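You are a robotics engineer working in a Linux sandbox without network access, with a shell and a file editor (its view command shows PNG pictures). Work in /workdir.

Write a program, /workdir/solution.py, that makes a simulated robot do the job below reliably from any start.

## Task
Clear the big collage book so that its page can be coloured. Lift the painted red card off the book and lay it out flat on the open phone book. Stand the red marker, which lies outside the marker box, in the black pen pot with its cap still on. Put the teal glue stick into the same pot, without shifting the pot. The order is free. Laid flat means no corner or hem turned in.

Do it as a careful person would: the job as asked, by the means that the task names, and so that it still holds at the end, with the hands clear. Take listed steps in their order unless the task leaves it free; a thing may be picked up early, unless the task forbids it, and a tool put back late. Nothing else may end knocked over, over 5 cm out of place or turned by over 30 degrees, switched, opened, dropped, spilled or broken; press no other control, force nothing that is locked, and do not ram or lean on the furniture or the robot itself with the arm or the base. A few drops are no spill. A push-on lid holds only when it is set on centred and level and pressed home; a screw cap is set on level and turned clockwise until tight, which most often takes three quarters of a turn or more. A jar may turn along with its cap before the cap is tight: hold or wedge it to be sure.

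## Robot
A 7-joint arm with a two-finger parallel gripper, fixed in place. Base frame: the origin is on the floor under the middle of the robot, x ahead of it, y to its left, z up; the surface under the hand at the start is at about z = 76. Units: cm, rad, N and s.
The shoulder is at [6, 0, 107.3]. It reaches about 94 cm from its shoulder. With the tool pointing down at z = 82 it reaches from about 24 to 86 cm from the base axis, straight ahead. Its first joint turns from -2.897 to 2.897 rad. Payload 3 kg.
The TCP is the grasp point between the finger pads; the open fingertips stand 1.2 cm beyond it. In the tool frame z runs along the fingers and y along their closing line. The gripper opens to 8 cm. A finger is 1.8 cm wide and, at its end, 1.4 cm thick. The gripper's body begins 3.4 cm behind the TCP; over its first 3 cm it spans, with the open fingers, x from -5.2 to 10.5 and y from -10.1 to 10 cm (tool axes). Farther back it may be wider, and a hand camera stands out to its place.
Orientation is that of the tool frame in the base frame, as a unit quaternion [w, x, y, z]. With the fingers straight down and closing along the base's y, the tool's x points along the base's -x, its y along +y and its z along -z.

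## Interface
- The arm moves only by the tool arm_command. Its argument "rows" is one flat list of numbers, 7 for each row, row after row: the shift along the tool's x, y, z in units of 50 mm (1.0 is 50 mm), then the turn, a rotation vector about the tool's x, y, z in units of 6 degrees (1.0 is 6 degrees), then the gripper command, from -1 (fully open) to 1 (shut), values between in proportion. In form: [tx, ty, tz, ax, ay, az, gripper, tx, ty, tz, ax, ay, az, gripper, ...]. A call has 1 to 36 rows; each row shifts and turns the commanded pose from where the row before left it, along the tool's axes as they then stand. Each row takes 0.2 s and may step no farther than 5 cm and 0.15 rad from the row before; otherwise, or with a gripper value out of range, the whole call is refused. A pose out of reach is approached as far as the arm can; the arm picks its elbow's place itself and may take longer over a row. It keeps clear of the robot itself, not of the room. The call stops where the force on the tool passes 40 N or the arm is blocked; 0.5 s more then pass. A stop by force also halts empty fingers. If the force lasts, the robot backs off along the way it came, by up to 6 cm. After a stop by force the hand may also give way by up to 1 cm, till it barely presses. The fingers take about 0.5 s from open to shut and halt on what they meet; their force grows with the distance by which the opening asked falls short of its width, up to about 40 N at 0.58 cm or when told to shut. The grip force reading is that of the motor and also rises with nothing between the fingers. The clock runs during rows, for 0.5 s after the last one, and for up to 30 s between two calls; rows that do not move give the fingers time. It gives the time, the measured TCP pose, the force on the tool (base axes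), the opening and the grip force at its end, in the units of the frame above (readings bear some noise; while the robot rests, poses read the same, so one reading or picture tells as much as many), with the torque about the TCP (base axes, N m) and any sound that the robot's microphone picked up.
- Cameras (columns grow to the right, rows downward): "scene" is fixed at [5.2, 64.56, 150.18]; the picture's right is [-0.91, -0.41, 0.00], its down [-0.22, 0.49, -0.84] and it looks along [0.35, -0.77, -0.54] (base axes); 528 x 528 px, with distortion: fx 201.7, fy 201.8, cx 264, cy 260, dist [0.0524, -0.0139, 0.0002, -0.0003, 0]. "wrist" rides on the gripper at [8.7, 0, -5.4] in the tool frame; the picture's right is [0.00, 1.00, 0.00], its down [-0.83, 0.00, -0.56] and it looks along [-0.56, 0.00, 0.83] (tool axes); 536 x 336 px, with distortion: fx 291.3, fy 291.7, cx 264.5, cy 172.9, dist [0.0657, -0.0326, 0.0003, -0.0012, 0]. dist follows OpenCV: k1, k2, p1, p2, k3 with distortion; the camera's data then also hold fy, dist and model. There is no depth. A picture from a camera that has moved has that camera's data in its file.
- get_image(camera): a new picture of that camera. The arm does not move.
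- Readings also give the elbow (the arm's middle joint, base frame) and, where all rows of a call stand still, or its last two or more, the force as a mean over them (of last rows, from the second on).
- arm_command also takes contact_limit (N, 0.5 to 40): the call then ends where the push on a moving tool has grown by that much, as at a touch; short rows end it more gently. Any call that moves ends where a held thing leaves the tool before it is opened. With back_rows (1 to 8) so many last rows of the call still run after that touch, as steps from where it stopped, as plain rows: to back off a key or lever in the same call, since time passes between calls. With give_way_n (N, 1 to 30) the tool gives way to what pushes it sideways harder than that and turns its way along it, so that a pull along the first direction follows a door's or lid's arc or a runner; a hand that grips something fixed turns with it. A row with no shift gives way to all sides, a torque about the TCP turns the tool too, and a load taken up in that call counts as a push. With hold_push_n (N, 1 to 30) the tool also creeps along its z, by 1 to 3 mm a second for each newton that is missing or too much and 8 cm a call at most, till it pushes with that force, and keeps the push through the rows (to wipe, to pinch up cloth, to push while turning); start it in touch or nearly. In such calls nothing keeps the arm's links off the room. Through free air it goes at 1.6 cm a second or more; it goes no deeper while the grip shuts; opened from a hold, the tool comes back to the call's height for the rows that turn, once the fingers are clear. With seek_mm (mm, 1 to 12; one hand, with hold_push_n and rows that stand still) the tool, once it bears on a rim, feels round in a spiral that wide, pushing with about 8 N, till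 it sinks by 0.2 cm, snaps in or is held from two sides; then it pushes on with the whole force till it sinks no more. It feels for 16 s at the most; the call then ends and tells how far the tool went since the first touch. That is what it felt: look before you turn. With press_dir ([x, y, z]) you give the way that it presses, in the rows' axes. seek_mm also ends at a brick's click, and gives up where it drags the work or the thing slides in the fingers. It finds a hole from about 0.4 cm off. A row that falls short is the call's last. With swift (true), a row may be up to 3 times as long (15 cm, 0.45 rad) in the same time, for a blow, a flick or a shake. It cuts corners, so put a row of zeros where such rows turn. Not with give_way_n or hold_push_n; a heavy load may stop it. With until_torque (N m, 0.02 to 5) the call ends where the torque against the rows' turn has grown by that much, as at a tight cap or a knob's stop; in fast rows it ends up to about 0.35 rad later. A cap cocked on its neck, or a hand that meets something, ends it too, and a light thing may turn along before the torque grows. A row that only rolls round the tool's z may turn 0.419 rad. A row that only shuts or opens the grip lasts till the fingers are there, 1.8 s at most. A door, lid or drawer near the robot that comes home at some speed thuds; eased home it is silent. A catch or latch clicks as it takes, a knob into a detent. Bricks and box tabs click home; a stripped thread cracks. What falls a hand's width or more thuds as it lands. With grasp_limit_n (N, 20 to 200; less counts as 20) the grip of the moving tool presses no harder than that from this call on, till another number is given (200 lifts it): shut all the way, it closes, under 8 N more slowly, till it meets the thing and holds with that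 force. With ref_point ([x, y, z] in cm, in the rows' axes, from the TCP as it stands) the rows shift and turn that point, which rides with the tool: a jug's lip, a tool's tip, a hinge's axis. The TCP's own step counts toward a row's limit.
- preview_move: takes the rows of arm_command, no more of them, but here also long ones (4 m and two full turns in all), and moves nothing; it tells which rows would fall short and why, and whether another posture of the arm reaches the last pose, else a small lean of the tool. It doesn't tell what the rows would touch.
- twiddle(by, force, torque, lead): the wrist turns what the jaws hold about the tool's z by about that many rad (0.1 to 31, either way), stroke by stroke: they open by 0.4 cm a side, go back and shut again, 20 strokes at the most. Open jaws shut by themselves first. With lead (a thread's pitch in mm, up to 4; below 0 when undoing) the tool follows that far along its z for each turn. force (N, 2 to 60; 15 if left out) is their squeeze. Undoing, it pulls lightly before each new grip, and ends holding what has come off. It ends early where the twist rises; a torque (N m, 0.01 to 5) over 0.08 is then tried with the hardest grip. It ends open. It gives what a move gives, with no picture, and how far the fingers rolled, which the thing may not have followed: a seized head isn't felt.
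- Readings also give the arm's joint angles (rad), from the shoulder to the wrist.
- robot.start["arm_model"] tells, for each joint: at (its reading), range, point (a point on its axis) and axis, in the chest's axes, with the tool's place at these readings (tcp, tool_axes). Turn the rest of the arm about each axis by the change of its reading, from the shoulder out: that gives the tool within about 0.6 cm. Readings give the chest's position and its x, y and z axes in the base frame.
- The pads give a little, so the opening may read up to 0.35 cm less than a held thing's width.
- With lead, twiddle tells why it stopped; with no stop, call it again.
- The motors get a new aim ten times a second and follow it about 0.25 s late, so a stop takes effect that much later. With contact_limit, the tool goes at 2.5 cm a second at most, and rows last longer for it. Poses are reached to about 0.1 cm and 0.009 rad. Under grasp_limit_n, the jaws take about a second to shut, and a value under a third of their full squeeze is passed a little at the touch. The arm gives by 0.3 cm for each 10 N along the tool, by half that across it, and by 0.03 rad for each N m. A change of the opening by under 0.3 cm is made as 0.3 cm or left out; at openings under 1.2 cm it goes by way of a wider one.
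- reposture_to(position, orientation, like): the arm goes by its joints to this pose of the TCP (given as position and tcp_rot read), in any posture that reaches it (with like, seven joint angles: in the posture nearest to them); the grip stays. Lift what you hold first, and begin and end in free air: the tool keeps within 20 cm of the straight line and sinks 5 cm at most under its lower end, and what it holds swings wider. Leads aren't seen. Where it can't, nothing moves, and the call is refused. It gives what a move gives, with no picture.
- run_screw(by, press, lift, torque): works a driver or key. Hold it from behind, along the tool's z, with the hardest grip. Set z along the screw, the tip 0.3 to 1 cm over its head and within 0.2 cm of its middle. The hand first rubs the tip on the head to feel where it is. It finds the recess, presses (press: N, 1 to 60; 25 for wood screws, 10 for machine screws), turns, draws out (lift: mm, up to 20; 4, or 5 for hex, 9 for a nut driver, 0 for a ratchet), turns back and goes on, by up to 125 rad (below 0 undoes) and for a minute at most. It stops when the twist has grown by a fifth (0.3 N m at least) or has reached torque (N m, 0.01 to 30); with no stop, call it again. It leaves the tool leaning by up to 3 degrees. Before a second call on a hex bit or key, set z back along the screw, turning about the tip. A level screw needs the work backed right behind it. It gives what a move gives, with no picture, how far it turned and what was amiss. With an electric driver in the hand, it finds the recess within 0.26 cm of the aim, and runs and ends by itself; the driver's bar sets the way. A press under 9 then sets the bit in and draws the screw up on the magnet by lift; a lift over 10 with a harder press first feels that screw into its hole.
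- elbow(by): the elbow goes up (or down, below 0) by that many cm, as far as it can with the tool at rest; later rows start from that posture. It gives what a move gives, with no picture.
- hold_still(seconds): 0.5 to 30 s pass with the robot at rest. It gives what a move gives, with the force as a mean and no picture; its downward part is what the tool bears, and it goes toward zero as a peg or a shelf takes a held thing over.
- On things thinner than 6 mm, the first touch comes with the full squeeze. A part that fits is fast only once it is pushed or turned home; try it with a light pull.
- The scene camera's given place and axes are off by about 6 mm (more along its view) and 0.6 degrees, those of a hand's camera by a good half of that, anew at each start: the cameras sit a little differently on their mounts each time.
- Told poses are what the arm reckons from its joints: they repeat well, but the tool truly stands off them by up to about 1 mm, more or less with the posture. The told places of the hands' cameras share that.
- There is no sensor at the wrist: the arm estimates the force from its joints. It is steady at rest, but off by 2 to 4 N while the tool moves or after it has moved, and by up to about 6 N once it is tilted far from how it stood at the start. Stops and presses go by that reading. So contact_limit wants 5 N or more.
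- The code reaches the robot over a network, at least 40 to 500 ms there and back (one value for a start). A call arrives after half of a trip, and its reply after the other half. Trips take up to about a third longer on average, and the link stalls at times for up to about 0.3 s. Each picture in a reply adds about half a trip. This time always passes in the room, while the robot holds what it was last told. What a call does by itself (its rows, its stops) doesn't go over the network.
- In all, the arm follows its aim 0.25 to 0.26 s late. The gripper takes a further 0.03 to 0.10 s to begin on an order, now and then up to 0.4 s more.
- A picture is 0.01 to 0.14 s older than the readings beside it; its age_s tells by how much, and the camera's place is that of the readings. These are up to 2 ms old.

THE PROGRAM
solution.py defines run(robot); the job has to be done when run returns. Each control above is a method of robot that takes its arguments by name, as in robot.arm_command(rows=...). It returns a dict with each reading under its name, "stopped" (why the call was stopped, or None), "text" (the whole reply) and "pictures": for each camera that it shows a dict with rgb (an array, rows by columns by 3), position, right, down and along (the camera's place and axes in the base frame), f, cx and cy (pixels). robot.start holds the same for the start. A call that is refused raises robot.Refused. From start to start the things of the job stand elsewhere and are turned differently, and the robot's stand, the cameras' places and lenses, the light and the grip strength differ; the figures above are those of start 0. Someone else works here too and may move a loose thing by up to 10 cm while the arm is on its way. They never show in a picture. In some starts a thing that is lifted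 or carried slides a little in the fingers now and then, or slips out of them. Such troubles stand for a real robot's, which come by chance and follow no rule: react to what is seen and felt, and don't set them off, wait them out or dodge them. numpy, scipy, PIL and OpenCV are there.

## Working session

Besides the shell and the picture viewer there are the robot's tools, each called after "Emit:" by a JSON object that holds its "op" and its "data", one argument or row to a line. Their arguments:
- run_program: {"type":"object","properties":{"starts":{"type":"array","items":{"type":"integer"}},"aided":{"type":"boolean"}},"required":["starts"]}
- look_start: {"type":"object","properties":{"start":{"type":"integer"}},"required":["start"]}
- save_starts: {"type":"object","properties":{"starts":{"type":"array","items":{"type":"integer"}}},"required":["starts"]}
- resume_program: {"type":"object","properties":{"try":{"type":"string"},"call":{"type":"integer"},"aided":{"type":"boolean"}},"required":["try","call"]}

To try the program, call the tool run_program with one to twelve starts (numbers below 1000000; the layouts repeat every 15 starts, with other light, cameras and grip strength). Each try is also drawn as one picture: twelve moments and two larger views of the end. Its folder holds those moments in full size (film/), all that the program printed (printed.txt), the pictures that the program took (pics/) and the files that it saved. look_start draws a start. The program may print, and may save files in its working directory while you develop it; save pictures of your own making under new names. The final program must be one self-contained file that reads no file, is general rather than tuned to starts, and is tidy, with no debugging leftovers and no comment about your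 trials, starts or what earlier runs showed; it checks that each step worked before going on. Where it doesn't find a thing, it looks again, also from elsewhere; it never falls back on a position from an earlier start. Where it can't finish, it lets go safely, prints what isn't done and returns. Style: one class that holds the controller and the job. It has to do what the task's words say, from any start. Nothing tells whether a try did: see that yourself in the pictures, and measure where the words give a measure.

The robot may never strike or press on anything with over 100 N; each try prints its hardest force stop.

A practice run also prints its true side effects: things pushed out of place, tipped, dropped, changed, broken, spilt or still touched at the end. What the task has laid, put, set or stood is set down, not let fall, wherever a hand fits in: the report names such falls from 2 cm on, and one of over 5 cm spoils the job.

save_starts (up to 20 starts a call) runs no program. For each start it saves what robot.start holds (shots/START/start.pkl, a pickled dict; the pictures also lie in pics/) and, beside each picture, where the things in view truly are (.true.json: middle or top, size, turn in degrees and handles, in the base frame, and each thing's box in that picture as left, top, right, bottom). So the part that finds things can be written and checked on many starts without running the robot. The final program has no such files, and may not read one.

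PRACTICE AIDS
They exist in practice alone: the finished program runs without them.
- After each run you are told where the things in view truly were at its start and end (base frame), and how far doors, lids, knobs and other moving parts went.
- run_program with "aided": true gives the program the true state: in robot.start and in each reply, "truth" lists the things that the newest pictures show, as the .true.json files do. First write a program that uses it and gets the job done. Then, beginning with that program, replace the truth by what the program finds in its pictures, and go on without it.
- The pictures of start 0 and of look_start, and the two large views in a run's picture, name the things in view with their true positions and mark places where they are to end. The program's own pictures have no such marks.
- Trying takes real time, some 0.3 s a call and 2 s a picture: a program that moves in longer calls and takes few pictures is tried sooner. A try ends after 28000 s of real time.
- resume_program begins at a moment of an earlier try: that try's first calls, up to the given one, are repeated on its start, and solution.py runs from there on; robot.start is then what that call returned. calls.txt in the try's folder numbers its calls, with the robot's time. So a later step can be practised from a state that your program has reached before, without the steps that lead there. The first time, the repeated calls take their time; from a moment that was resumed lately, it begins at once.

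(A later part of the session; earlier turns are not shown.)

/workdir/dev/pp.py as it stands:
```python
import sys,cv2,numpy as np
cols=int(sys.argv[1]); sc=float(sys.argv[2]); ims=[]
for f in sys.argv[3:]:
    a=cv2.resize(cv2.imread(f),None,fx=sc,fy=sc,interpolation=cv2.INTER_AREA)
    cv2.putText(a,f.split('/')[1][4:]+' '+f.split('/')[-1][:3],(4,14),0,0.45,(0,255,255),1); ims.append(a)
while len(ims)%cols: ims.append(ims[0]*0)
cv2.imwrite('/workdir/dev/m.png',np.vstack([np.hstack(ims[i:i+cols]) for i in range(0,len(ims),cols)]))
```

View /workdir/dev/s.png

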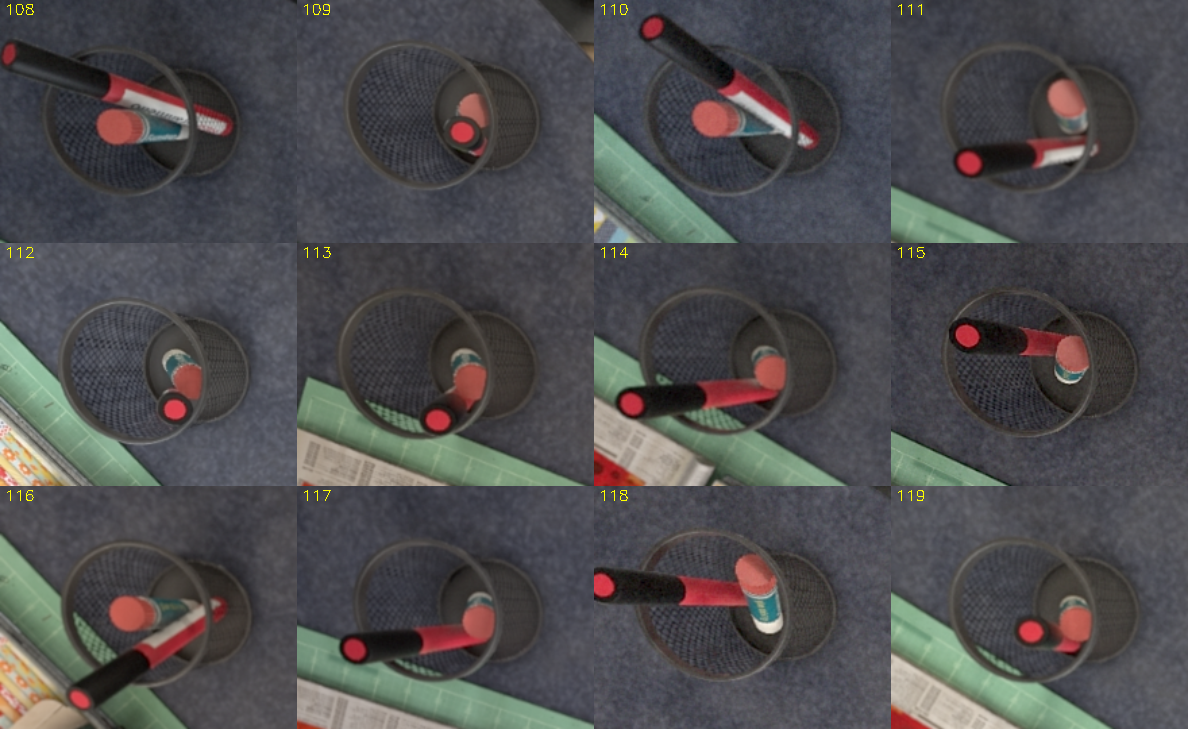

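View /workdir/dev/w.png

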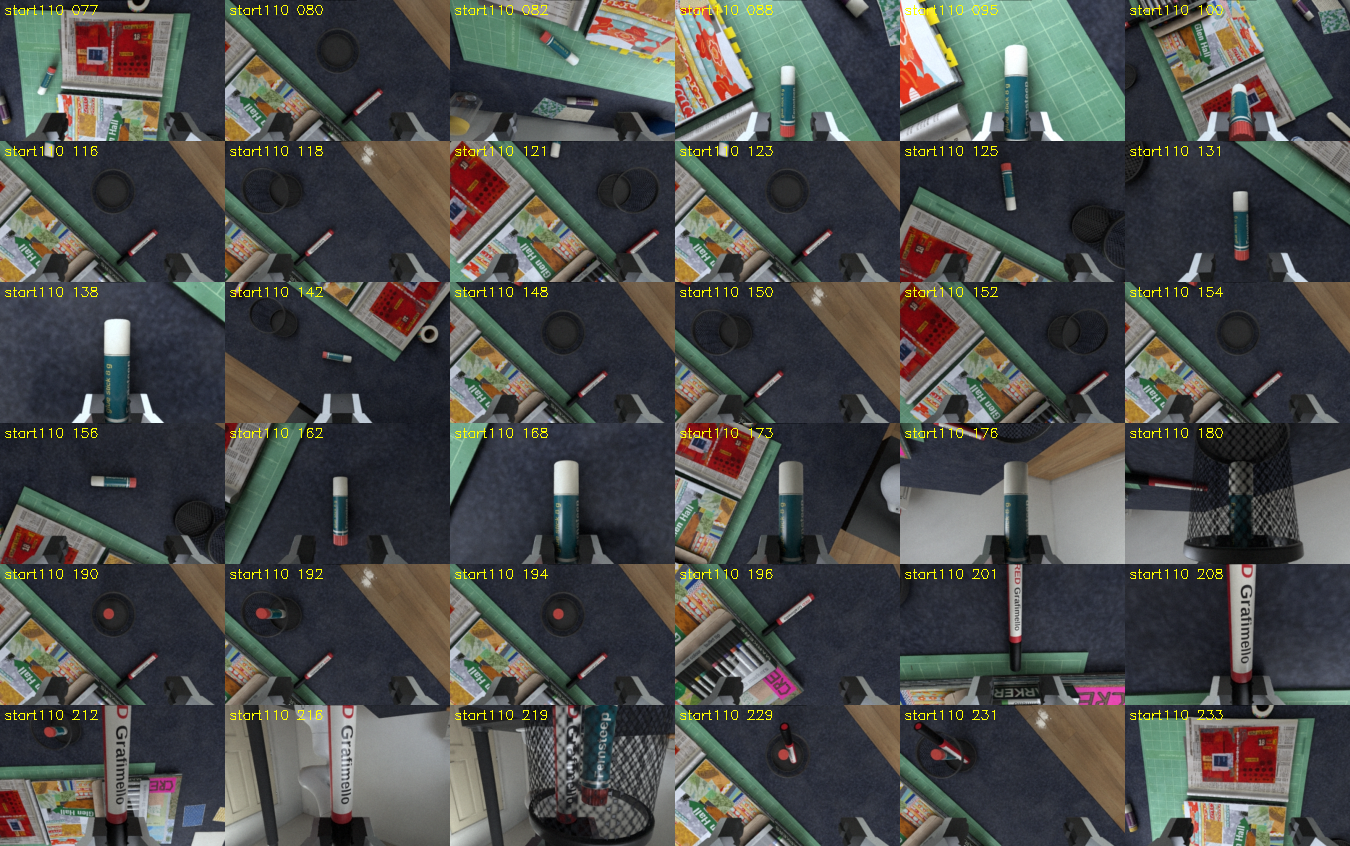

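View /workdir/dev/m.png

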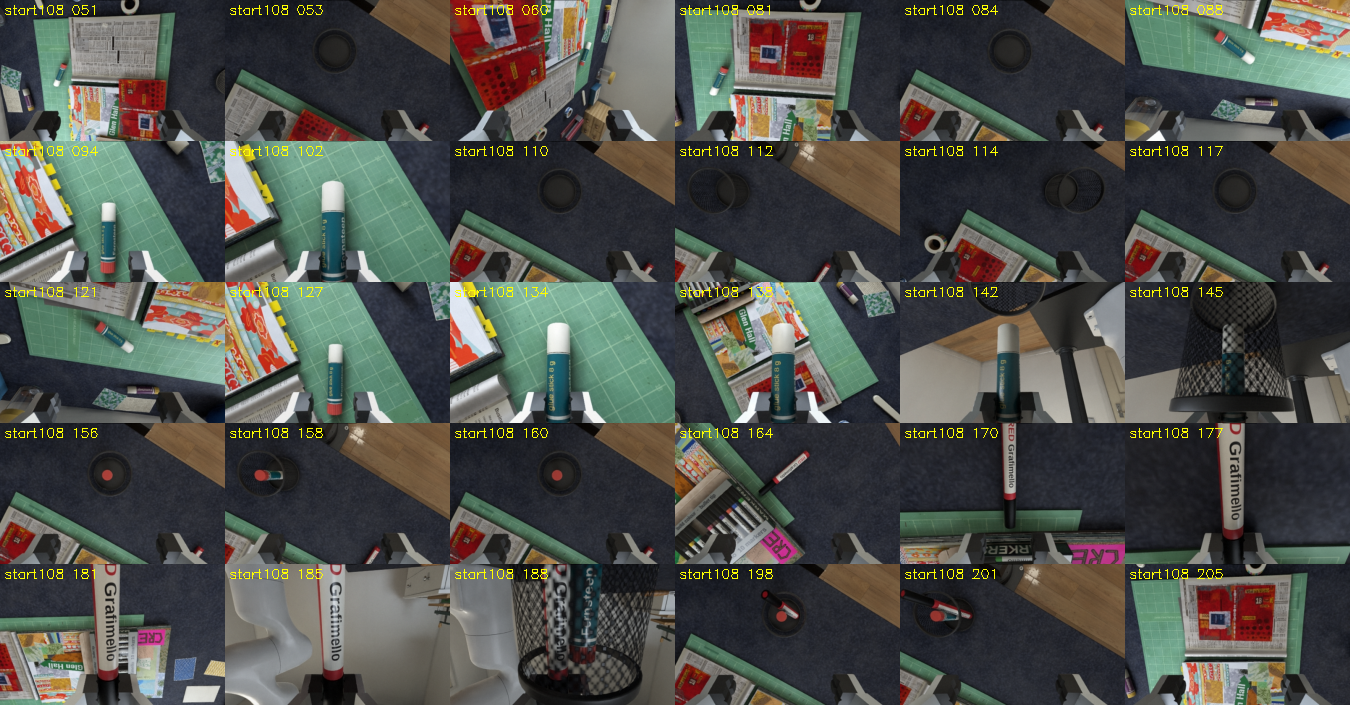

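```bash
cd /workdir; ls runs/039_start108; sed -n 74,88p runs/039_start108/calls.txt | cut -c1-330; echo; sed -n 70,84p runs/039_start110/calls.txt | cut -c1-330; echo; grep -h "LEAN" runs/02[56]_*/log.txt | cut -c1-150
```

```text
calls.txt
film
film.png
pics
printed.txt
solution.py
74 160.9 s arm_command
75 163.7 s arm_command
76 166.9 s arm_command
77 168.1 s arm_command
78 169.8 s arm_command
79 170.2 s get_image
80 172.4 s arm_command
81 174.5 s arm_command
82 176.7 s arm_command
83 178.4 s arm_command
84 181.6 s reposture_to
85 182.9 s arm_command
86 183.3 s get_image
87 185.4 s arm_command
88 185.7 s get_image

70 133.2 s arm_command
71 135.7 s arm_command
72 139.0 s arm_command
73 139.8 s arm_command
74 141.2 s arm_command
75 141.3 s get_image
76 143.0 s arm_command
77 144.8 s arm_command
78 146.2 s arm_command
79 146.3 s get_image
80 148.8 s arm_command
81 152.0 s reposture_to
82 157.1 s arm_command
83 164.9 s arm_command
84 169.8 s arm_command

LEAN 42 z0 77.91 the glue stick slipped out of the fingers
LEAN 42 z0 77.91 | up w1.84 piv -1 d 0.1 | shaken w1.84 piv 1 d 0.1 | shaken w1.84 piv 10 d 1.4
LEAN 26 z0 77.91 | up w1.83 piv 4 d 0.5 | shaken w1.81 piv 6 d 0.6 | shaken w1.81 piv 19 d 2.2
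LEAN 26 z0 77.91 | up w1.83 piv 4 d 0.5 | shaken w1.81 piv 6 d 0.6 | shaken w1.81 piv 19 d 2.2 there is no room to take the glue stick
LEAN 42 z0 77.90 | up w1.85 piv 6 d 0.6 | shaken w1.85 piv 10 d 1.2 | shaken w1.85 piv 18 d 2.2
LEAN 42 z0 77.87 | up w1.88 piv 2 d 0.2 | shaken w1.88 piv 3 d 0.3 | shaken w1.85 piv 10 d 1.1
LEAN 26 z0 77.86 | up w1.85 piv 5 d 0.6 | shaken w1.85 piv 7 d 0.9 | shaken w1.85 piv 16 d 1.8
LEAN 26 z0 77.86 | up w1.85 piv 5 d 0.6 | shaken w1.85 piv 7 d 0.9 | shaken w1.85 piv 16 d 1.8 there is no room to take the glue stick
LEAN 42 z0 77.92 | up w1.83 piv 4 d 0.5 | shaken w1.83 piv 8 d 1.0 | shaken w1.83 piv 29 d 3.6
LEAN 42 z0 77.92 | up w1.83 piv -3 d 0.3 | shaken w1.83 piv 8 d 1.1 | shaken w1.83 piv 9 d 1.1
LEAN 26 z0 77.92 | up w1.83 piv 2 d 0.3 | shaken w1.83 piv 0 d 0.0 | shaken w1.83 piv 7 d 0.7
LEAN 26 z0 77.92 | up w1.83 piv 2 d 0.3 | shaken w1.83 piv 0 d 0.0 | shaken w1.83 piv 7 d 0.7 there is no room to take the glue stick
LEAN 42 0.15 200 -2.3 z77.94 w1.84 up -1/0.1 still 3/0.4 moved 2/0.4 moved 6/0.8
LEAN 42 0.15 20 -2.3 z77.90 w0.55 the glue stick slipped out of the fingers
LEAN 42 -0.05 200 -2.3 z78.57 w1.84 up 2/0.2 still 2/0.2 moved 2/0.3 moved 4/0.5
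LEAN 42 0.15 200 -1 z78.68 w1.83 up -1/0.1 still -1/0.1 moved -1/0.1 moved 9/1.0
LEAN 30 0 20 -2.3 z78.89 w0.00 the glue stick slipped out of the fingers
LEAN 22 0 200 -2.3 z78.54 w1.83 up -1/0.3 still -1/0.2 moved -0/0.2 moved -1/0.1
LEAN 42 0.45 200 -2.3 z79.00 w1.81 up -1/0.1 still -1/0.1 moved -1/0.1 moved 0/0.0
LEAN 42 0.15 200 -2.3 z78.66 w1.81 up 1/0.1 still -0/0.1 moved 3/0.4 moved 6/0.7
LEAN 42 0.15 20 -2.3 z78.67 w1.87 up 5/0.7 still 6/0.7 moved 11/1.3 moved 11/1.3
LEAN 42 -0.05 200 -2.3 z78.55 w1.84 up 3/0.4 still 3/0.4 moved 6/0.7 moved 6/0.8
LEAN 42 0.15 200 -1 z78.65 w1.84 up 2/0.1 still 0/0.0 moved 4/0.4 moved 2/0.3
LEAN 30 0 20 -2.3 z78.58 w1.88 up -0/0.1 still -0/0.1 moved -0/0.1 moved 2/0.2
LEAN 22 0 200 -2.3 z78.53 w1.81 up 1/0.2 still 1/0.1 moved 3/0.3 moved 6/0.8
LEAN 42 0.45 200 -2.3 z78.96 w1.81 up 3/0.4 still 2/0.2 moved 5/0.5 moved 5/0.5
LEAN 42 0.15 200 -2.3 z77.91 w1.85 up 1/0.1 still 1/0.1 moved 2/0.3 moved 6/0.8
LEAN 42 0.15 20 -2.3 z77.88 w1.89 up 0/0.1 still -1/0.0 moved -2/0.2 moved -2/0.2
LEAN 42 -0.05 200 -2.3 z77.80 w1.85 up 0/0.0 still 0/0.0 moved -1/0.0 moved 0/0.0
LEAN 42 0.15 200 -1 z77.90 w1.82 up 1/0.1 still -2/0.2 moved 1/0.2 moved 4/0.3
LEAN 30 0 20 -2.3 z77.81 w1.85 up 2/0.2 still 4/0.5 moved -1/0.1 moved 2/0.3
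LEAN 22 0 200 -2.3 z78.41 w1.82 up 2/0.3 still 1/0.2 moved 1/0.1 moved 4/0.6
LEAN 42 0.45 200 -2.3 z78.30 w0.00 the glue stick slipped out of the fingers
LEAN 42 0.15 200 -2.3 z78.62 w1.78 up 3/0.3 still 2/0.2 moved 2/0.2 moved 2/0.2
LEAN 42 0.15 20 -2.3 z78.63 w0.00 the glue stick slipped out of the fingers
LEAN 42 -0.05 200 -2.3 z78.51 w1.78 up 1/0.1 still 2/0.2 moved 1/0.2 moved 3/0.3
LEAN 42 0.15 200 -1 z78.65 w1.78 up 6/0.5 still 6/0.5 moved 6/0.6 moved 5/0.5
LEAN 30 0 20 -2.3 z78.55 w1.82 up 6/0.6 still 5/0.5 moved 6/0.6 moved 7/0.8
LEAN 22 0 200 -2.3 z78.52 w1.78 up 5/0.4 still -1/0.2 moved 7/0.8 moved 7/0.8
LEAN 42 0.45 200 -2.3 the fingers missed the glue stick
LEAN 42 0.15 200 -2.3 z77.93 w0.00 the glue stick slipped out of the fingers
LEAN 42 0.15 20 -2.3 z78.69 w1.83 up 2/0.4 still 5/0.5 moved 4/0.5 moved 5/0.5
LEAN 42 -0.05 200 -2.3 z78.44 w1.83 up 2/0.3 still 5/0.5 moved 8/1.0 moved 15/1.8
LEAN 42 0.15 200 -1 z77.96 w1.87 up -8/0.8 still 8/0.7 moved -8/0.7 moved 8/0.7
LEAN 30 0 20 -2.3 z78.58 w1.83 up 1/0.2 still 2/0.3 moved 1/0.1 moved -1/0.1
LEAN 22 0 200 -2.3 z78.47 w0.00 the glue stick slipped out of the fingers
LEAN 42 0.45 200 -2.3 z78.85 w1.72 up 7/0.9 still 7/1.0 moved 12/1.6 moved 19/2.4
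LEAN 42 0.15 200 -2.3 z78.52 w1.83 up -0/0.1 still -0/0.1 moved -0/0.1 moved 2/0.2
LEAN 42 0.15 20 -2.3 z78.53 w1.83 up 4/0.4 still 4/0.4 moved 5/0.6 moved 7/0.8
LEAN 42 -0.05 200 -2.3 z78.46 w1.83 up 3/0.3 still 3/0.3 moved 7/0.8 moved 10/1.2
LEAN 42 0.15 200 -1 z78.67 w1.79 up 7/0.7 still 8/0.8 moved 14/1.3 moved 12/1.1
LEAN 30 0 20 -2.3 z78.50 w1.83 up 2/0.3 still 1/0.2 moved 4/0.5 moved 11/1.4
LEAN 22 0 200 -2.3 z78.49 w1.83 up 7/0.8 still 2/0.2 moved 7/0.8 moved 5/0.7
LEAN 42 0.45 200 -2.3 the fingers missed the glue stick
```

```bash
cd /workdir; grep -l "held thing left" runs/*/calls.txt | tr '\n' ' '; echo; grep -H "held thing left" runs/*/log.txt | cut -c1-140; echo; grep -H "pick_stick (glue stick) ->" runs/02[34]*/log.txt runs/03*/log.txt | sed 's/log.txt.*(pic//' | cut -c1-120
```

```text
runs/023_start66/log.txt:   stop 80 reposture_to [36.22, 29.2, 106.0] [-1.2, 0.1, -2.1] the held thing left the tool; the commanded pose is 
runs/023_start70/log.txt:   stop 132 arm_command [82.04, 20.27, 81.67] [-2.9, -1.5, 1.2] stopped in row 4: the held thing left the tool; the
runs/024_start76/log.txt:   stop 80 arm_command [82.62, 21.82, 94.38] [-2.5, -3.5, -0.7] stopped in row 4: the held thing left the tool; the
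runs/024_start76/log.txt:   stop 117 reposture_to [34.32, 40.08, 106.31] [-0.2, -0.9, 4.6] the held thing left the tool; the commanded pose 
runs/025_start74/log.txt:   stop 31 arm_command [82.31, 26.58, 80.95] [1.8, 0.1, 1.7] stopped in row 4: the held thing left the tool; the co
runs/026_start74/log.txt:   stop 65 arm_command [82.21, 26.73, 103.79] [-0.8, -2.6, 0.3] stopped in row 7: the held thing left the tool; the
runs/026_start74/log.txt:   stop 153 arm_command [77.0, 22.75, 99.68] [-1.0, -3.0, -0.5] stopped in row 5: the held thing left the tool; the
runs/026_start78/log.txt:   stop 224 arm_command [81.8, 16.79, 82.35] [-0.8, -0.8, -2.5] stopped in row 5: the held thing left the tool; the
runs/026_start78/log.txt:   stop 278 arm_command [80.8, 16.32, 82.65] [-0.7, -0.7, -1.8] stopped in row 5: the held thing left the tool; the
runs/026_start83/log.txt:   stop 32 arm_command [82.36, 21.38, 81.93] [-0.8, 0.9, 0.4] stopped in row 5: the held thing left the tool; the c
runs/026_start83/log.txt:   stop 183 arm_command [82.18, 20.05, 101.43] [0.0, 0.2, 0.7] stopped in row 5: the held thing left the tool; the 
runs/027_start74/log.txt:   stop 136 arm_command [42.18, -7.58, 81.29] [-1.6, -2.0, -1.3] stopped in row 5: the held thing left the tool; th
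runs/027_start74/log.txt:   stop 161 arm_command [41.76, -6.19, 96.68] [0.3, -0.5, 0.2] stopped in row 5: the held thing left the tool; the 
runs/027_start74/log.txt:   stop 200 reposture_to [40.83, -6.27, 106.12] [0.6, -1.9, -1.2] the held thing left the tool; the commanded pose 
runs/027_start74/log.txt:   stop 289 arm_command [46.45, -6.63, 81.59] [-1.0, 0.4, -2.6] stopped in row 5: the held thing left the tool; the
runs/027_start74/log.txt:   stop 307 arm_command [48.08, -6.28, 94.98] [-2.5, -2.1, -1.8] stopped in row 4: the held thing left the tool; th
runs/027_start74/log.txt:   stop 326 arm_command [55.11, -6.57, 81.42] [0.0, -0.7, -1.3] stopped in row 5: the held thing left the tool; the
runs/027_start74/log.txt:   stop 368 arm_command [42.09, -7.66, 80.7] [-2.8, -1.3, 0.5] stopped in row 4: the held thing left the tool; the 
runs/027_start74/log.txt:   stop 417 arm_command [41.78, -7.14, 97.25] [-0.5, -1.2, -0.6] stopped in row 5: the held thing left the tool; th
runs/027_start79/log.txt:   stop 77 arm_command [42.25, -7.85, 104.76] [-0.2, 0.0, 1.1] stopped in row 7: the held thing left the tool; the 
runs/027_start79/log.txt:   stop 109 arm_command [33.91, -12.56, 81.58] [0.9, 0.1, -1.3] stopped in row 5: the held thing left the tool; the
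runs/027_start79/log.txt:   stop 243 arm_command [41.64, -8.12, 81.43] [0.4, 0.2, 0.8] stopped in row 5: the held thing left the tool; the c
runs/027_start79/log.txt:   stop 296 arm_command [41.17, -8.45, 94.1] [-0.6, 0.1, 1.8] stopped in row 4: the held thing left the tool; the c
runs/027_start79/log.txt:   stop 328 arm_command [32.35, -8.5, 81.56] [-0.6, 0.7, -0.6] stopped in row 5: the held thing left the tool; the 
runs/027_start79/log.txt:   stop 380 arm_command [42.33, -8.33, 81.05] [0.0, 0.0, -0.4] stopped in row 5: the held thing left the tool; the 
runs/027_start79/log.txt:   stop 398 arm_command [42.18, -7.88, 80.51] [-0.3, 0.1, 0.5] stopped in row 4: the held thing left the tool; the 
runs/027_start79/log.txt:   stop 486 arm_command [42.56, -9.67, 81.5] [0.2, -0.3, 0.3] stopped in row 5: the held thing left the tool; the c
runs/027_start79/log.txt:   stop 516 arm_command [42.15, -11.87, 80.54] [0.3, 0.1, 0.1] stopped in row 4: the held thing left the tool; the 
runs/027_start83/log.txt:   stop 32 arm_command [82.4, 21.27, 93.4] [-0.7, 0.5, -0.1] stopped in row 4: the held thing left the tool; the co
runs/037_start105/log.txt:   stop 35 arm_command [87.55, 6.84, 81.79] [-0.8, 0.0, -0.7] stopped in row 5: the held thing left the tool; the 

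runs/023_start62/log.txt:173s c88 p19 pick_stick (glue stick) -> ([ 4.49 -0.    4.91] [ 0.74 -0.    0.67]) ([ 82.42  16.
runs/023_start63/log.txt:141s c81 p17 pick_stick (glue stick) -> ([4.51 0.   4.93] [ 0.74 -0.    0.67]) ([ 82.26  16.55 
runs/023_start64/log.txt:162s c77 p17 pick_stick (glue stick) -> ([4.45 0.   4.88] [ 0.74 -0.    0.67]) ([ 82.16  31.52 
runs/023_start65/log.txt:147s c77 p17 pick_stick (glue stick) -> ([4.43 0.   4.86] [ 0.74 -0.    0.67]) ([ 82.84  22.15 
runs/023_start66/log.txt:140s c79 p17 pick_stick (glue stick) -> ([ 4.54 -0.    4.96] [ 0.74 -0.    0.67]) ([ 82.7   21.
runs/023_start66/log.txt:211s c123 p29 pick_stick (glue stick) -> ([ 4.45 -0.    4.88] [ 0.74 -0.    0.67]) ([ 39.64  30
runs/023_start67/log.txt:156s c77 p17 pick_stick (glue stick) -> ([ 4.46 -0.    4.89] [ 0.74 -0.    0.67]) ([ 82.31  21.
runs/023_start68/log.txt:144s c79 p17 pick_stick (glue stick) -> ([ 4.47 -0.    4.9 ] [ 0.74 -0.    0.67]) ([ 82.44  21.
runs/023_start69/log.txt:146s c79 p17 pick_stick (glue stick) -> ([ 4.47 -0.    4.9 ] [ 0.74 -0.    0.67]) ([ 82.15  21.
runs/023_start70/log.txt:137s c79 p17 pick_stick (glue stick) -> ([ 4.44 -0.    4.87] [ 0.74 -0.    0.67]) ([ 82.46  21.
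runs/023_start70/log.txt:230s c133 p30 pick_stick (glue stick) -> None ([ 82.07  20.27 105.95] 0.00)
runs/023_start70/log.txt:258s c153 p36 pick_stick (glue stick) -> None ([81.99 19.94 78.52] 4.20)
runs/023_start70/log.txt:292s c179 p43 pick_stick (glue stick) -> ([4.48 0.   4.91] [0.74 0.   0.67]) ([ 81.78  20.26 10
runs/023_start71/log.txt:147s c79 p17 pick_stick (glue stick) -> ([ 4.58 -0.    4.99] [ 0.74 -0.    0.67]) ([ 82.51  22.
runs/023_start72/log.txt:142s c77 p17 pick_stick (glue stick) -> ([4.56 0.   4.98] [ 0.74 -0.    0.67]) ([ 87.12  16.65 
runs/023_start73/log.txt:165s c81 p17 pick_stick (glue stick) -> ([4.49 0.   4.91] [ 0.74 -0.    0.67]) ([ 82.49  21.92 
runs/024_start66/ [ 4.48 -0.    4.94] [ 0.74 -0.    0.67]) ([ 82.56  21.58 105.93] 1.86)
runs/024_start70/ [ 4.71 -0.    4.99] [0.74 0.   0.67]) ([ 82.49  21.56 105.95] 1.84)
runs/024_start74/ [ 4.45 -0.    4.88] [ 0.74 -0.    0.67]) ([ 82.45  26.75 106.04] 1.84)
runs/024_start75/ [ 4.49 -0.    4.93] [ 0.74 -0.    0.67]) ([ 87.61   6.51 105.98] 1.85)
runs/024_start76/ [ 4.5  -0.    4.94] [ 0.74 -0.    0.67]) ([82.62 21.82 94.38] 0.00)
runs/024_start76/ [ 3.44 -0.    3.94] [ 0.74 -0.    0.67]) ([ 87.36  11.17 105.99] 1.86)
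runs/024_start77/ [ 4.65 -0.    4.97] [ 0.74 -0.    0.67]) ([ 82.45  16.27 105.97] 1.84)
runs/024_start78/ [ 4.61 -0.    4.99] [ 0.74 -0.    0.67]) ([ 82.56  16.65 105.92] 1.85)
runs/024_start79/ [ 4.51 -0.    4.86] [ 0.74 -0.    0.67]) ([ 82.68  32.14 105.94] 1.85)
runs/024_start80/ [ 4.59 -0.    5.08] [ 0.74 -0.    0.67]) ([ 82.59  21.6  105.95] 1.85)
runs/024_start81/ [ 4.54 -0.    4.88] [ 0.74 -0.    0.67]) ([ 82.31  21.55 106.01] 1.88)
runs/024_start82/ [ 4.74 -0.    5.03] [0.74 0.   0.67]) ([ 82.43  21.5  105.94] 1.86)
runs/024_start83/ [ 4.64 -0.    5.05] [ 0.74 -0.    0.67]) ([ 82.54  21.26 105.95] 1.87)
runs/030_start64/ [4.63 0.   4.95] [ 0.74 -0.    0.67]) ([ 63.5   24.36 105.97] 1.86)
runs/030_start64/ [ 4.68 -0.    4.75] [0.77 0.   0.64]) ([ 43.85  43.27 105.96] 1.86)
runs/030_start64/ [5.23 0.   5.4 ] [ 0.74 -0.    0.67]) ([ 26.01  38.53 106.02] 1.82)
runs/030_start64/ [ 4.74 -0.    4.96] [ 0.74 -0.    0.67]) ([ 62.87  24.79 105.95] 1.86)
runs/030_start64/ [6.07 0.   4.23] [ 0.87 -0.    0.5 ]) ([ 62.3   27.16 105.92] 1.76)
runs/030_start64/ [ 6.94 -0.    1.6 ] [ 0.98 -0.    0.17]) ([ 35.67 -11.69 105.58] 1.88)
runs/030_start67/ [4.55 0.   4.9 ] [ 0.74 -0.    0.67]) ([ 65.91  16.94 106.02] 1.86)
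runs/030_start67/ [4.6  0.   4.72] [0.77 0.   0.64]) ([ 46.67  32.25 105.96] 1.86)
runs/030_start77/ [4.59 0.   4.97] [ 0.74 -0.    0.67]) ([ 66.65  13.21 105.99] 1.83)
runs/030_start77/ [4.69 0.   4.92] [0.74 0.   0.67]) ([ 37.57  26.52 105.98] 1.84)
runs/030_start77/ [ 5.   -0.    5.19] [ 0.74 -0.    0.67]) ([ 28.9   31.3  105.97] 1.84)
runs/030_start77/ [4.59 0.   4.83] [ 0.74 -0.    0.67]) ([ 67.11  11.56 106.  ] 1.83)
runs/030_start77/ [5.18 0.   4.2 ] [0.83 0.   0.56]) ([ 66.04  16.3  105.96] 1.83)
runs/030_start77/ [ 6.72 -0.    2.1 ] [ 0.97 -0.    0.24]) ([ 36.86 -11.38 106.04] 1.84)
runs/032_start84/ [ 4.52 -0.    4.9 ] [ 0.74 -0.    0.67]) ([ 65.65  17.28 105.91] 1.85)
runs/032_start85/ [ 4.56 -0.    4.91] [ 0.74 -0.    0.67]) ([ 65.54  17.52 105.98] 1.84)
runs/032_start86/ [ 4.54 -0.    5.01] [ 0.74 -0.    0.67]) ([ 65.87  17.39 106.07] 1.85)
runs/032_start87/ [4.23 0.   5.26] [ 0.74 -0.    0.67]) ([ 66.7   12.91 106.04] 1.85)
runs/032_start88/ [ 4.49 -0.    4.91] [ 0.74 -0.    0.67]) ([ 65.65  17.11 105.9 ] 1.86)
runs/032_start89/ [ 4.49 -0.    5.12] [ 0.74 -0.    0.67]) ([ 64.6   21.21 106.03] 1.87)
runs/032_start90/ [ 4.6  -0.    4.95] [ 0.74 -0.    0.67]) ([ 67.76   5.49 105.96] 1.88)
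runs/032_start91/ [ 4.65 -0.    4.97] [ 0.74 -0.    0.67]) ([ 65.7   17.45 105.98] 1.86)
runs/032_start92/ [ 4.47 -0.    4.88] [ 0.74 -0.    0.67]) ([ 66.52  13.55 106.01] 1.85)
runs/032_start93/ [ 4.56 -0.    5.03] [ 0.74 -0.    0.67]) ([ 66.6   13.87 106.03] 1.85)
runs/032_start94/ [4.53 0.   4.9 ] [ 0.74 -0.    0.67]) ([ 63.36  24.39 105.9 ] 1.86)
runs/032_start95/ [4.48 0.   4.98] [ 0.74 -0.    0.67]) ([ 65.9   16.84 105.98] 1.84)
runs/036_start100/ [4.54 0.   4.96] [ 0.74 -0.    0.67]) ([ 65.68  17.09 106.  ] 1.83)
runs/036_start102/ [ 4.68 -0.    5.76] [0.74 0.   0.67]) ([ 66.77  12.41 105.99] 1.74)
runs/036_start105/ [ 4.38 -0.    4.91] [ 0.74 -0.    0.67]) ([ 67.78   5.37 106.  ] 1.87)
runs/037_start100/ [4.5  0.   4.94] [ 0.74 -0.    0.67]) ([ 65.83  17.3  105.94] 1.86)
runs/037_start100/ [ 4.55 -0.    4.91] [0.74 0.   0.67]) ([ 65.77  16.93 105.97] 1.86)
runs/037_start102/ [3.97 0.   4.39] [ 0.74 -0.    0.67]) ([ 66.72  13.18 105.94] 1.85)
runs/037_start102/ [4.44 0.   4.88] [ 0.74 -0.    0.67]) ([ 66.74  12.08 105.9 ] 1.85)
runs/037_start105/ [ 4.38 -0.    4.98] [0.74 0.   0.67]) ([ 67.78   5.35 106.01] 1.87)
runs/037_start87/ [ 4.42 -0.    4.92] [ 0.74 -0.    0.67]) ([ 66.88  12.94 106.06] 1.85)
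runs/037_start87/ [4.57 0.   5.1 ] [ 0.74 -0.    0.67]) ([ 66.65  12.98 106.05] 1.85)
runs/037_start87/ [ 6.06 -0.    2.96] [ 0.93 -0.    0.37]) ([ 38.97  34.25 106.03] 1.82)
runs/038_start100/ [ 4.63 -0.    5.  ] [ 0.74 -0.    0.67]) ([ 65.65  17.53 105.9 ] 1.86)
runs/038_start100/ [ 4.51 -0.    4.93] [ 0.74 -0.    0.67]) ([ 65.69  17.15 105.94] 1.86)
runs/038_start87/ [4.56 0.   5.02] [ 0.74 -0.    0.67]) ([ 66.72  13.2  105.94] 1.85)
runs/038_start87/ [4.52 0.   4.95] [0.74 0.   0.67]) ([ 66.83  12.68 106.01] 1.85)
```

```bash
cd /workdir; sed -n '/^def DEV(j)/,/development wrapper/p' runs/027_start74/solution.py | head -60; for s in 74 77 79 83; do echo == $s; grep -hE "^(LEAN|GRIP|RESULT|TEST|[A-Z]{3,})" runs/027_start$s/log.txt | cut -c1-150; done
```

```text
def DEV(j):
    j.set_jaws(OPEN); j.survey(*SURVEY[0]); j.survey(*SURVEY[1]); j.calibrate(); j.find_books()
    for n,leans,spot,grip in (('glue stick',(42,0,20,42,0,20),[42,-8],-2.3),('marker',(11,35),[34,-16],-3.8)):
      STICKS[n]['grips']=[(grip,1,0),(-grip,-1,0)]
      for lean in (STICKS[n]['lean'],*leans):
        STICKS[n]['lean']=lean; done=0; out=[]; fails=0
        while done<7 and fails<3:
            try: taken=j.pick_stick(n)
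            except RuntimeError as e: out.append('X'); fails+=1; j.let_go(); continue
            done+=1
            if not j.holds_stick(n): out.append(f'S{j.position[2]:.0f}'); j.let_go(); continue
            out.append('.'); p,r,q=j.put_down
            if np.linalg.norm(p[:2]-spot)>7:
                r=turn('z',-heading_of(r@taken[2])+20)@r; p=np.array([*spot,p[2]-(j.ground(j.places[n][0])-DESK)-.3]); q=j.posture(p,r)[0]
                j.travel(p+UP*8,r,q)
                if not j.holds_stick(n): out.append('T'); j.let_go(); continue
                j.move(p+UP); j.touch_down(p[2]-.5); j.places[n]=j.position+r@(taken[1]-taken[2]*STICKS[n]['half']),20; j.put_down=None; j.let_go()
                if not leans.count(lean) or done==1: break
                continue
            while done<7:
                j.move(p+UP); j.move(p,step=.3); j.set_jaws(j.width+1.5); j.set_jaws(0); done+=1
                if not j.holds_stick(n): out.append('M'); break
                j.shift(UP*4,step=1.0); j.rise()
                if not j.holds_stick(n): out.append(f'S{j.position[2]:.0f}'); break
                out.append('.')
            j.let_go()
        log('LEAN',n,lean,''.join(out))


# ---- development wrapper
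== 74
LEAN glue stick 42 .
LEAN glue stick 42 .......
LEAN glue stick 0 ....S106.S97
LEAN glue stick 20 .TXXX
LEAN glue stick 42 .
LEAN glue stick 0 ...S106S95S106.
LEAN glue stick 20 S106.....S97
LEAN marker 35 .
LEAN marker 11 .
LEAN marker 35 .......
== 77
LEAN glue stick 42 .
LEAN glue stick 42 .......
LEAN glue stick 0 .......
LEAN glue stick 20 .......
LEAN glue stick 42 .......
LEAN glue stick 0 .......
LEAN glue stick 20 .......
LEAN marker 35 XXX
LEAN marker 11 .
LEAN marker 35 .......
== 79
LEAN glue stick 42 .
LEAN glue stick 42 ....S105S106XX.
LEAN glue stick 0 .......
LEAN glue stick 20 ...S106...
LEAN glue stick 42 S94S106...S106S106
LEAN glue stick 0 .......
LEAN glue stick 20 ..S106..S106.
LEAN marker 35 .
LEAN marker 11 X.
LEAN marker 35 XXX
== 83
LEAN glue stick 42 S93XXX
LEAN glue stick 42 XXX
LEAN glue stick 0 XXX
LEAN glue stick 20 XXX
LEAN glue stick 42 XXX
LEAN glue stick 0 XXX
LEAN glue stick 20 XXX
LEAN marker 35 .
LEAN marker 11 .
LEAN marker 35 .......
```

```bash
cd /workdir; cmp solution.py runs/039_start119/solution.py && echo same; grep -n "^class \|^def \|^import\|^from" solution.py; grep -n "#" solution.py | grep -v -- "-----" | cut -c1-130; python3 -m pyflakes solution.py 2>&1 | head -3
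```

```text
same
5:import itertools
7:import cv2
8:import numpy as np
9:from scipy.spatial.transform import Rotation
32:def turn(axis, degrees):
36:def toward(heading):
41:def heading_of(vector):
45:def wrapped(degrees):
49:def ramp(values, zero, one):
53:def tool(heading, pitch=0.0, roll=0.0):
58:def both_sides(tint, start, end, inner, outer, weight=1.0):
124:class Job:
1105:def run(robot):
16:# The hand, in the tool frame. A block is its span in x, y and z.
28:# Places to look from when a thing is sought: (distance from the base, bearing).
62:# How things look from above. A patch is (tint, from and to along the thing, from and to on its
63:# left, weight). The patches lie "height" over what the thing rests on, are looked at from
64:# "distance", and have to fit at "least" so well; a fit above "hint" is worth a closer look.
94:# What the hand has to keep clear of: (from and to along the thing, from and to on its left, top).
95:# The collage book is measured from the middle of its page's near edge. Its other half bears the
96:# marker box, whose lid reaches over the hinge.
113:# A stick's heading points to the end that is to go down. A grip is (place along the stick,
114:# 1 if that end goes down and -1 if the other does, how much it is shunned).
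120:# A stick is neither pushed nor laid nearer than this to the robot, as the desk's edge is on that side.
484:            # The picture's long side goes along the thing's.
518:        # A doubt is dropped once the thing has been found in the same place again.
523:            # This view runs along the stick, so it counts only by half in that direction.
728:            # Fingers that come at a skew turn the stick as they shut.
857:        # The way up leads inward, so that a stick that falls stays within reach.
902:        # A pivot and a slide can cancel out in the picture, so a slip has to fit clearly better.
python3.13: No module named pyflakes
```

Emit:
{"op": "run_program", "data": {
  "starts": [120,121,122]
}}

```text
start 120: the program ran to its end; ended at 351 s after 161 calls; force stops 0; side effects: none; picture: runs/040_start120/film.png
truly, at the start (base frame, cm): painted red card middle [70.0, 23.2, 78.2], its own corners [[62.8, 33.1, 78.1], [63.0, 13.1, 78.1], [77.2, 13.3, 78.1], [77.0, 33.3, 78.1]], 100% lying open; open phone book top [70.1, -0.4, 77.0], turned -90.0 degrees; red marker middle [46.9, 40.0, 76.9], turned -87.0 degrees; teal glue stick middle [88.6, 8.8, 77.3], turned 153.0 degrees; pen pot middle [32.3, 12.5, 80.9], turned -88.0 degrees
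truly, at the end (base frame, cm): painted red card middle [69.7, -1.0, 77.1], its own corners [[79.9, 5.8, 77.0], [59.9, 6.4, 77.0], [59.5, -7.8, 77.0], [79.5, -8.3, 77.0]], 100% lying open; open phone book top [70.1, -0.4, 77.0], turned -90.0 degrees; red marker middle [34.1, 11.5, 82.9], turned 82.0 degrees; pot top [32.3, 12.5, 76.4], turned -88.0 degrees; teal glue stick middle [32.3, 12.5, 80.9], turned 125.0 degrees; pen pot middle [32.3, 12.5, 80.9], turned -88.0 degrees; top page of the phone book middle [70.1, -0.4, 77.0], its own corners [[56.4, 9.1, 77.0], [56.1, -9.6, 77.0], [83.8, -9.9, 77.0], [84.1, 8.7, 77.0]], 100% lying open; old phone book middle [70.5, 0.5, 77.0], turned -90.0 degrees; quilt page of the glue book middle [70.6, 23.7, 78.1], turned to -0.0 degrees (shut 0.0, open 180.0); second page of the glue book middle [70.6, 23.7, 78.0], turned to -0.0 degrees (shut 0.0, open 180.0); striped paper tape middle [64.5, -12.7, 76.7], turned -90.0 degrees; third page of the glue book middle [70.6, 23.7, 77.9], turned to -0.0 degrees (shut 0.0, open 180.0); green cutting mat middle [74.8, 20.0, 76.1], turned -90.0 degrees; big glue book middle [71.3, 23.7, 77.1], turned -90.0 degrees; cap of the red marker middle [34.1, 11.5, 88.0], turned 82.0 degrees; tuck flap of the marker box middle [66.0, 31.2, 78.8], turned to 94.0 degrees (shut 0.0, open 90.0)
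truly, parts that move: tuck flap of the marker box turns from 0 (shut) to 90 (open) degrees: 94 at the start, 94 to 94 on the way, 94 at the end; lid of the marker box turns from 0 (shut) to 180 (open) degrees: 74 at the start, 74 to 74.1 on the way, 74.1 at the end; quilt page of the glue book turns from 0 (shut) to 180 (open) degrees: -0 at the start, -0 to -0 on the way, -0 at the end; second page of the glue book turns from 0 (shut) to 180 (open) degrees: -0 at the start, -0 to -0 on the way, -0 at the end; third page of the glue book turns from 0 (shut) to 180 (open) degrees: -0 at the start, -0 to -0 on the way, -0 at the end; front half of the glue book turns from 180 (shut) to 0 (open) degrees: -0 at the start, -0 to -0 on the way, -0 at the end; knob of the teal glue stick turns from 0 (shut) to 720 (open) degrees: 180 at the start, 180 to 180 on the way, 180 at the end; stapler arm turns from 0 (shut) to 7 (open) degrees: -0 at the start, -0 to -0 on the way, -0 at the end

start 121: the program ran to its end; ended at 243 s after 137 calls; force stops 0; side effects: none; picture: runs/040_start121/film.png
truly, at the start (base frame, cm): painted red card middle [65.0, 38.2, 78.2], its own corners [[57.9, 48.1, 78.1], [58.0, 28.1, 78.1], [72.2, 28.3, 78.1], [72.0, 48.2, 78.1]], 100% lying open; open phone book top [65.1, 14.6, 77.0], turned -90.0 degrees; red marker middle [42.0, 55.0, 76.9], turned -87.0 degrees; pot top [36.4, 29.1, 76.4], turned -146.0 degrees; teal glue stick middle [83.6, 23.8, 77.3], turned 153.0 degrees; pen pot middle [36.4, 29.1, 80.9], turned -146.0 degrees; striped paper tape middle [59.5, 2.3, 76.7], turned -90.0 degrees; rubber brayer middle [59.4, -33.0, 77.2], turned -90.0 degrees; torn snippet of cream paper middle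 [66.9, 7.6, 77.0], its own corners [[66.2, 8.4, 77.0], [66.0, 7.3, 77.0], [67.6, 6.9, 77.0], [67.9, 8.0, 77.0]], 100% lying open; top page of the phone book middle [65.1, 14.6, 77.0], its own corners [[51.4, 24.0, 77.0], [51.1, 5.4, 77.0], [78.8, 5.1, 77.0], [79.1, 23.7, 77.0]], 100% lying open; stapler arm middle [78.9, -15.0, 79.7], turned to -0.0 degrees (shut 0.0, open 7.0); blue paper tape middle [76.0, -2.0, 76.7], turned -90.0 degrees; roller of the brayer middle [67.0, -33.0, 77.6], turned to 0.0 degrees (shut 0.0, open 360.0)
truly, at the end (base frame, cm): painted red card middle [64.8, 14.8, 77.1], its own corners [[75.4, 21.0, 77.0], [55.4, 22.7, 77.0], [54.2, 8.6, 77.0], [74.1, 6.9, 77.0]], 100% lying open; open phone book top [65.1, 14.6, 77.0], turned -90.0 degrees; red marker middle [35.1, 28.9, 82.6], turned 131.0 degrees; pot top [36.4, 29.1, 76.4], turned -145.0 degrees; teal glue stick middle [36.6, 27.9, 80.9], turned 93.0 degrees; pen pot middle [36.4, 29.1, 80.9], turned -145.0 degrees; top page of the phone book middle [65.1, 14.6, 77.0], its own corners [[51.4, 24.0, 77.0], [51.1, 5.4, 77.0], [78.8, 5.1, 77.0], [79.1, 23.7, 77.0]], 100% lying open; old phone book middle [65.5, 15.5, 77.0], turned -90.0 degrees; torn snippet of cream paper middle [66.9, 7.5, 77.0], its own corners [[66.2, 8.3, 77.0], [65.9, 7.2, 77.0], [67.6, 6.7, 77.0], [67.9, 7.9, 77.0]], 100% lying open; quilt page of the glue book middle [65.7, 38.7, 78.1], turned to -0.0 degrees (shut 0.0, open 180.0); second page of the glue book middle [65.7, 38.7, 78.0], turned to -0.0 degrees (shut 0.0, open 180.0); third page of the glue book middle [65.7, 38.7, 77.9], turned to -0.0 degrees (shut 0.0, open 180.0); green cutting mat middle [69.8, 35.0, 76.1], turned -90.0 degrees; striped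 paper tape middle [59.5, 2.3, 76.7], turned -90.0 degrees; big glue book middle [66.3, 38.7, 77.1], turned -90.0 degrees; knob of the teal glue stick middle [36.6, 27.9, 84.6], turned to 180.0 degrees (shut 0.0, open 720.0)
truly, parts that move: stapler arm turns from 0 (shut) to 7 (open) degrees: -0 at the start, -0 to -0 on the way, -0 at the end; roller of the brayer turns from 0 (shut) to 360 (open) degrees: 0 at the start, 0 to 0 on the way, 0 at the end; quilt page of the glue book turns from 0 (shut) to 180 (open) degrees: -0 at the start, -0 to -0 on the way, -0 at the end; second page of the glue book turns from 0 (shut) to 180 (open) degrees: -0 at the start, -0 to -0 on the way, -0 at the end; third page of the glue book turns from 0 (shut) to 180 (open) degrees: -0 at the start, -0 to -0 on the way, -0 at the end; tuck flap of the marker box turns from 0 (shut) to 90 (open) degrees: 94 at the start, 94 to 94 on the way, 94 at the end; lid of the marker box turns from 0 (shut) to 180 (open) degrees: 74 at the start, 74 to 74.1 on the way, 74.1 at the end; knob of the teal glue stick turns from 0 (shut) to 720 (open) degrees: 180 at the start, 180 to 180 on the way, 180 at the end

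start 122: the program ran to its end; ended at 2020 s after 766 calls; force stops 0; side effects: none; picture: runs/040_start122/film.png
truly, at the start (base frame, cm): painted red card middle [65.0, 33.2, 78.2], its own corners [[57.9, 43.1, 78.1], [58.0, 23.1, 78.1], [72.2, 23.3, 78.1], [72.0, 43.2, 78.1]], 100% lying open; open phone book top [65.1, 9.6, 77.0], turned -90.0 degrees; red marker middle [42.0, 50.0, 76.9], turned -87.0 degrees; pot top [27.3, 40.0, 76.4], turned -16.0 degrees; teal glue stick middle [83.6, 18.8, 77.3], turned 153.0 degrees; pen pot middle [27.3, 40.0, 80.9], turned -16.0 degrees; striped paper tape middle [59.5, -2.7, 76.7], turned -90.0 degrees; torn snippet of cream paper middle [66.9, 2.6, 77.0], its own corners [[66.2, 3.4, 77.0], [66.0, 2.3, 77.0], [67.6, 1.9, 77.0], [67.9, 3.0, 77.0]], 100% lying open; top page of the phone book middle [65.1, 9.6, 77.0], its own corners [[51.4, 19.0, 77.0], [51.1, 0.4, 77.0], [78.8, 0.1, 77.0], [79.1, 18.7, 77.0]], 100% lying open; old phone book middle [65.5, 10.5, 77.0], turned -90.0 degrees; blue paper tape middle [76.0, -7.0, 76.7], turned -90.0 degrees
truly, at the end (base frame, cm): painted red card middle [54.8, 29.2, 78.2], its own corners [[47.7, 39.1, 77.9], [47.9, 19.1, 77.8], [62.1, 19.3, 77.9], [61.8, 39.3, 78.1]], 100% lying open; open phone book top [65.1, 9.6, 77.0], turned -90.0 degrees; teal glue stick middle [26.6, 40.4, 80.8], turned 108.0 degrees; pen pot middle [27.3, 40.0, 80.9], turned -16.0 degrees; rubber brayer middle [59.4, -38.0, 77.2], turned -90.0 degrees; roller of the brayer middle [67.0, -38.0, 77.6], turned to 0.0 degrees (shut 0.0, open 360.0)
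truly, parts that move: quilt page of the glue book turns from 0 (shut) to 180 (open) degrees: -0 at the start, -0 to -0 on the way, -0 at the end; second page of the glue book turns from 0 (shut) to 180 (open) degrees: -0 at the start, -0 to -0 on the way, -0 at the end; third page of the glue book turns from 0 (shut) to 180 (open) degrees: -0 at the start, -0 to -0 on the way, -0 at the end; tuck flap of the marker box turns from 0 (shut) to 90 (open) degrees: 94 at the start, 94 to 94 on the way, 94 at the end; lid of the marker box turns from 0 (shut) to 180 (open) degrees: 74 at the start, 74 to 74.1 on the way, 74.1 at the end; knob of the teal glue stick turns from 0 (shut) to 720 (open) degrees: 180 at the start, 180 to 180.5 on the way, 180.5 at the end; stapler arm turns from 0 (shut) to 7 (open) degrees: -0 at the start, -0 to -0 on the way, -0 at the end; front half of the glue book turns from 180 (shut) to 0 (open) degrees: -0 at the start, -0 to -0 on the way, -0 at the end
Not done: the card is not laid out on the phone book; the phone book is nowhere to be seen.
Not done: the marker is not in the pot; the pot is nowhere to be seen.
```

```bash
cd /workdir; ls runs/040_start122/pics/*wrist.png | wc -l; ls runs/040_start122/pics | head -8; python3 dev/pp.py 4 0.55 $(ls runs/040_start122/pics/*wrist.png | head -20)
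```

```text
318
000_scene.json
000_scene.png
000_wrist.json
000_wrist.png
003_wrist.json
003_wrist.png
006_wrist.json
006_wrist.png
```

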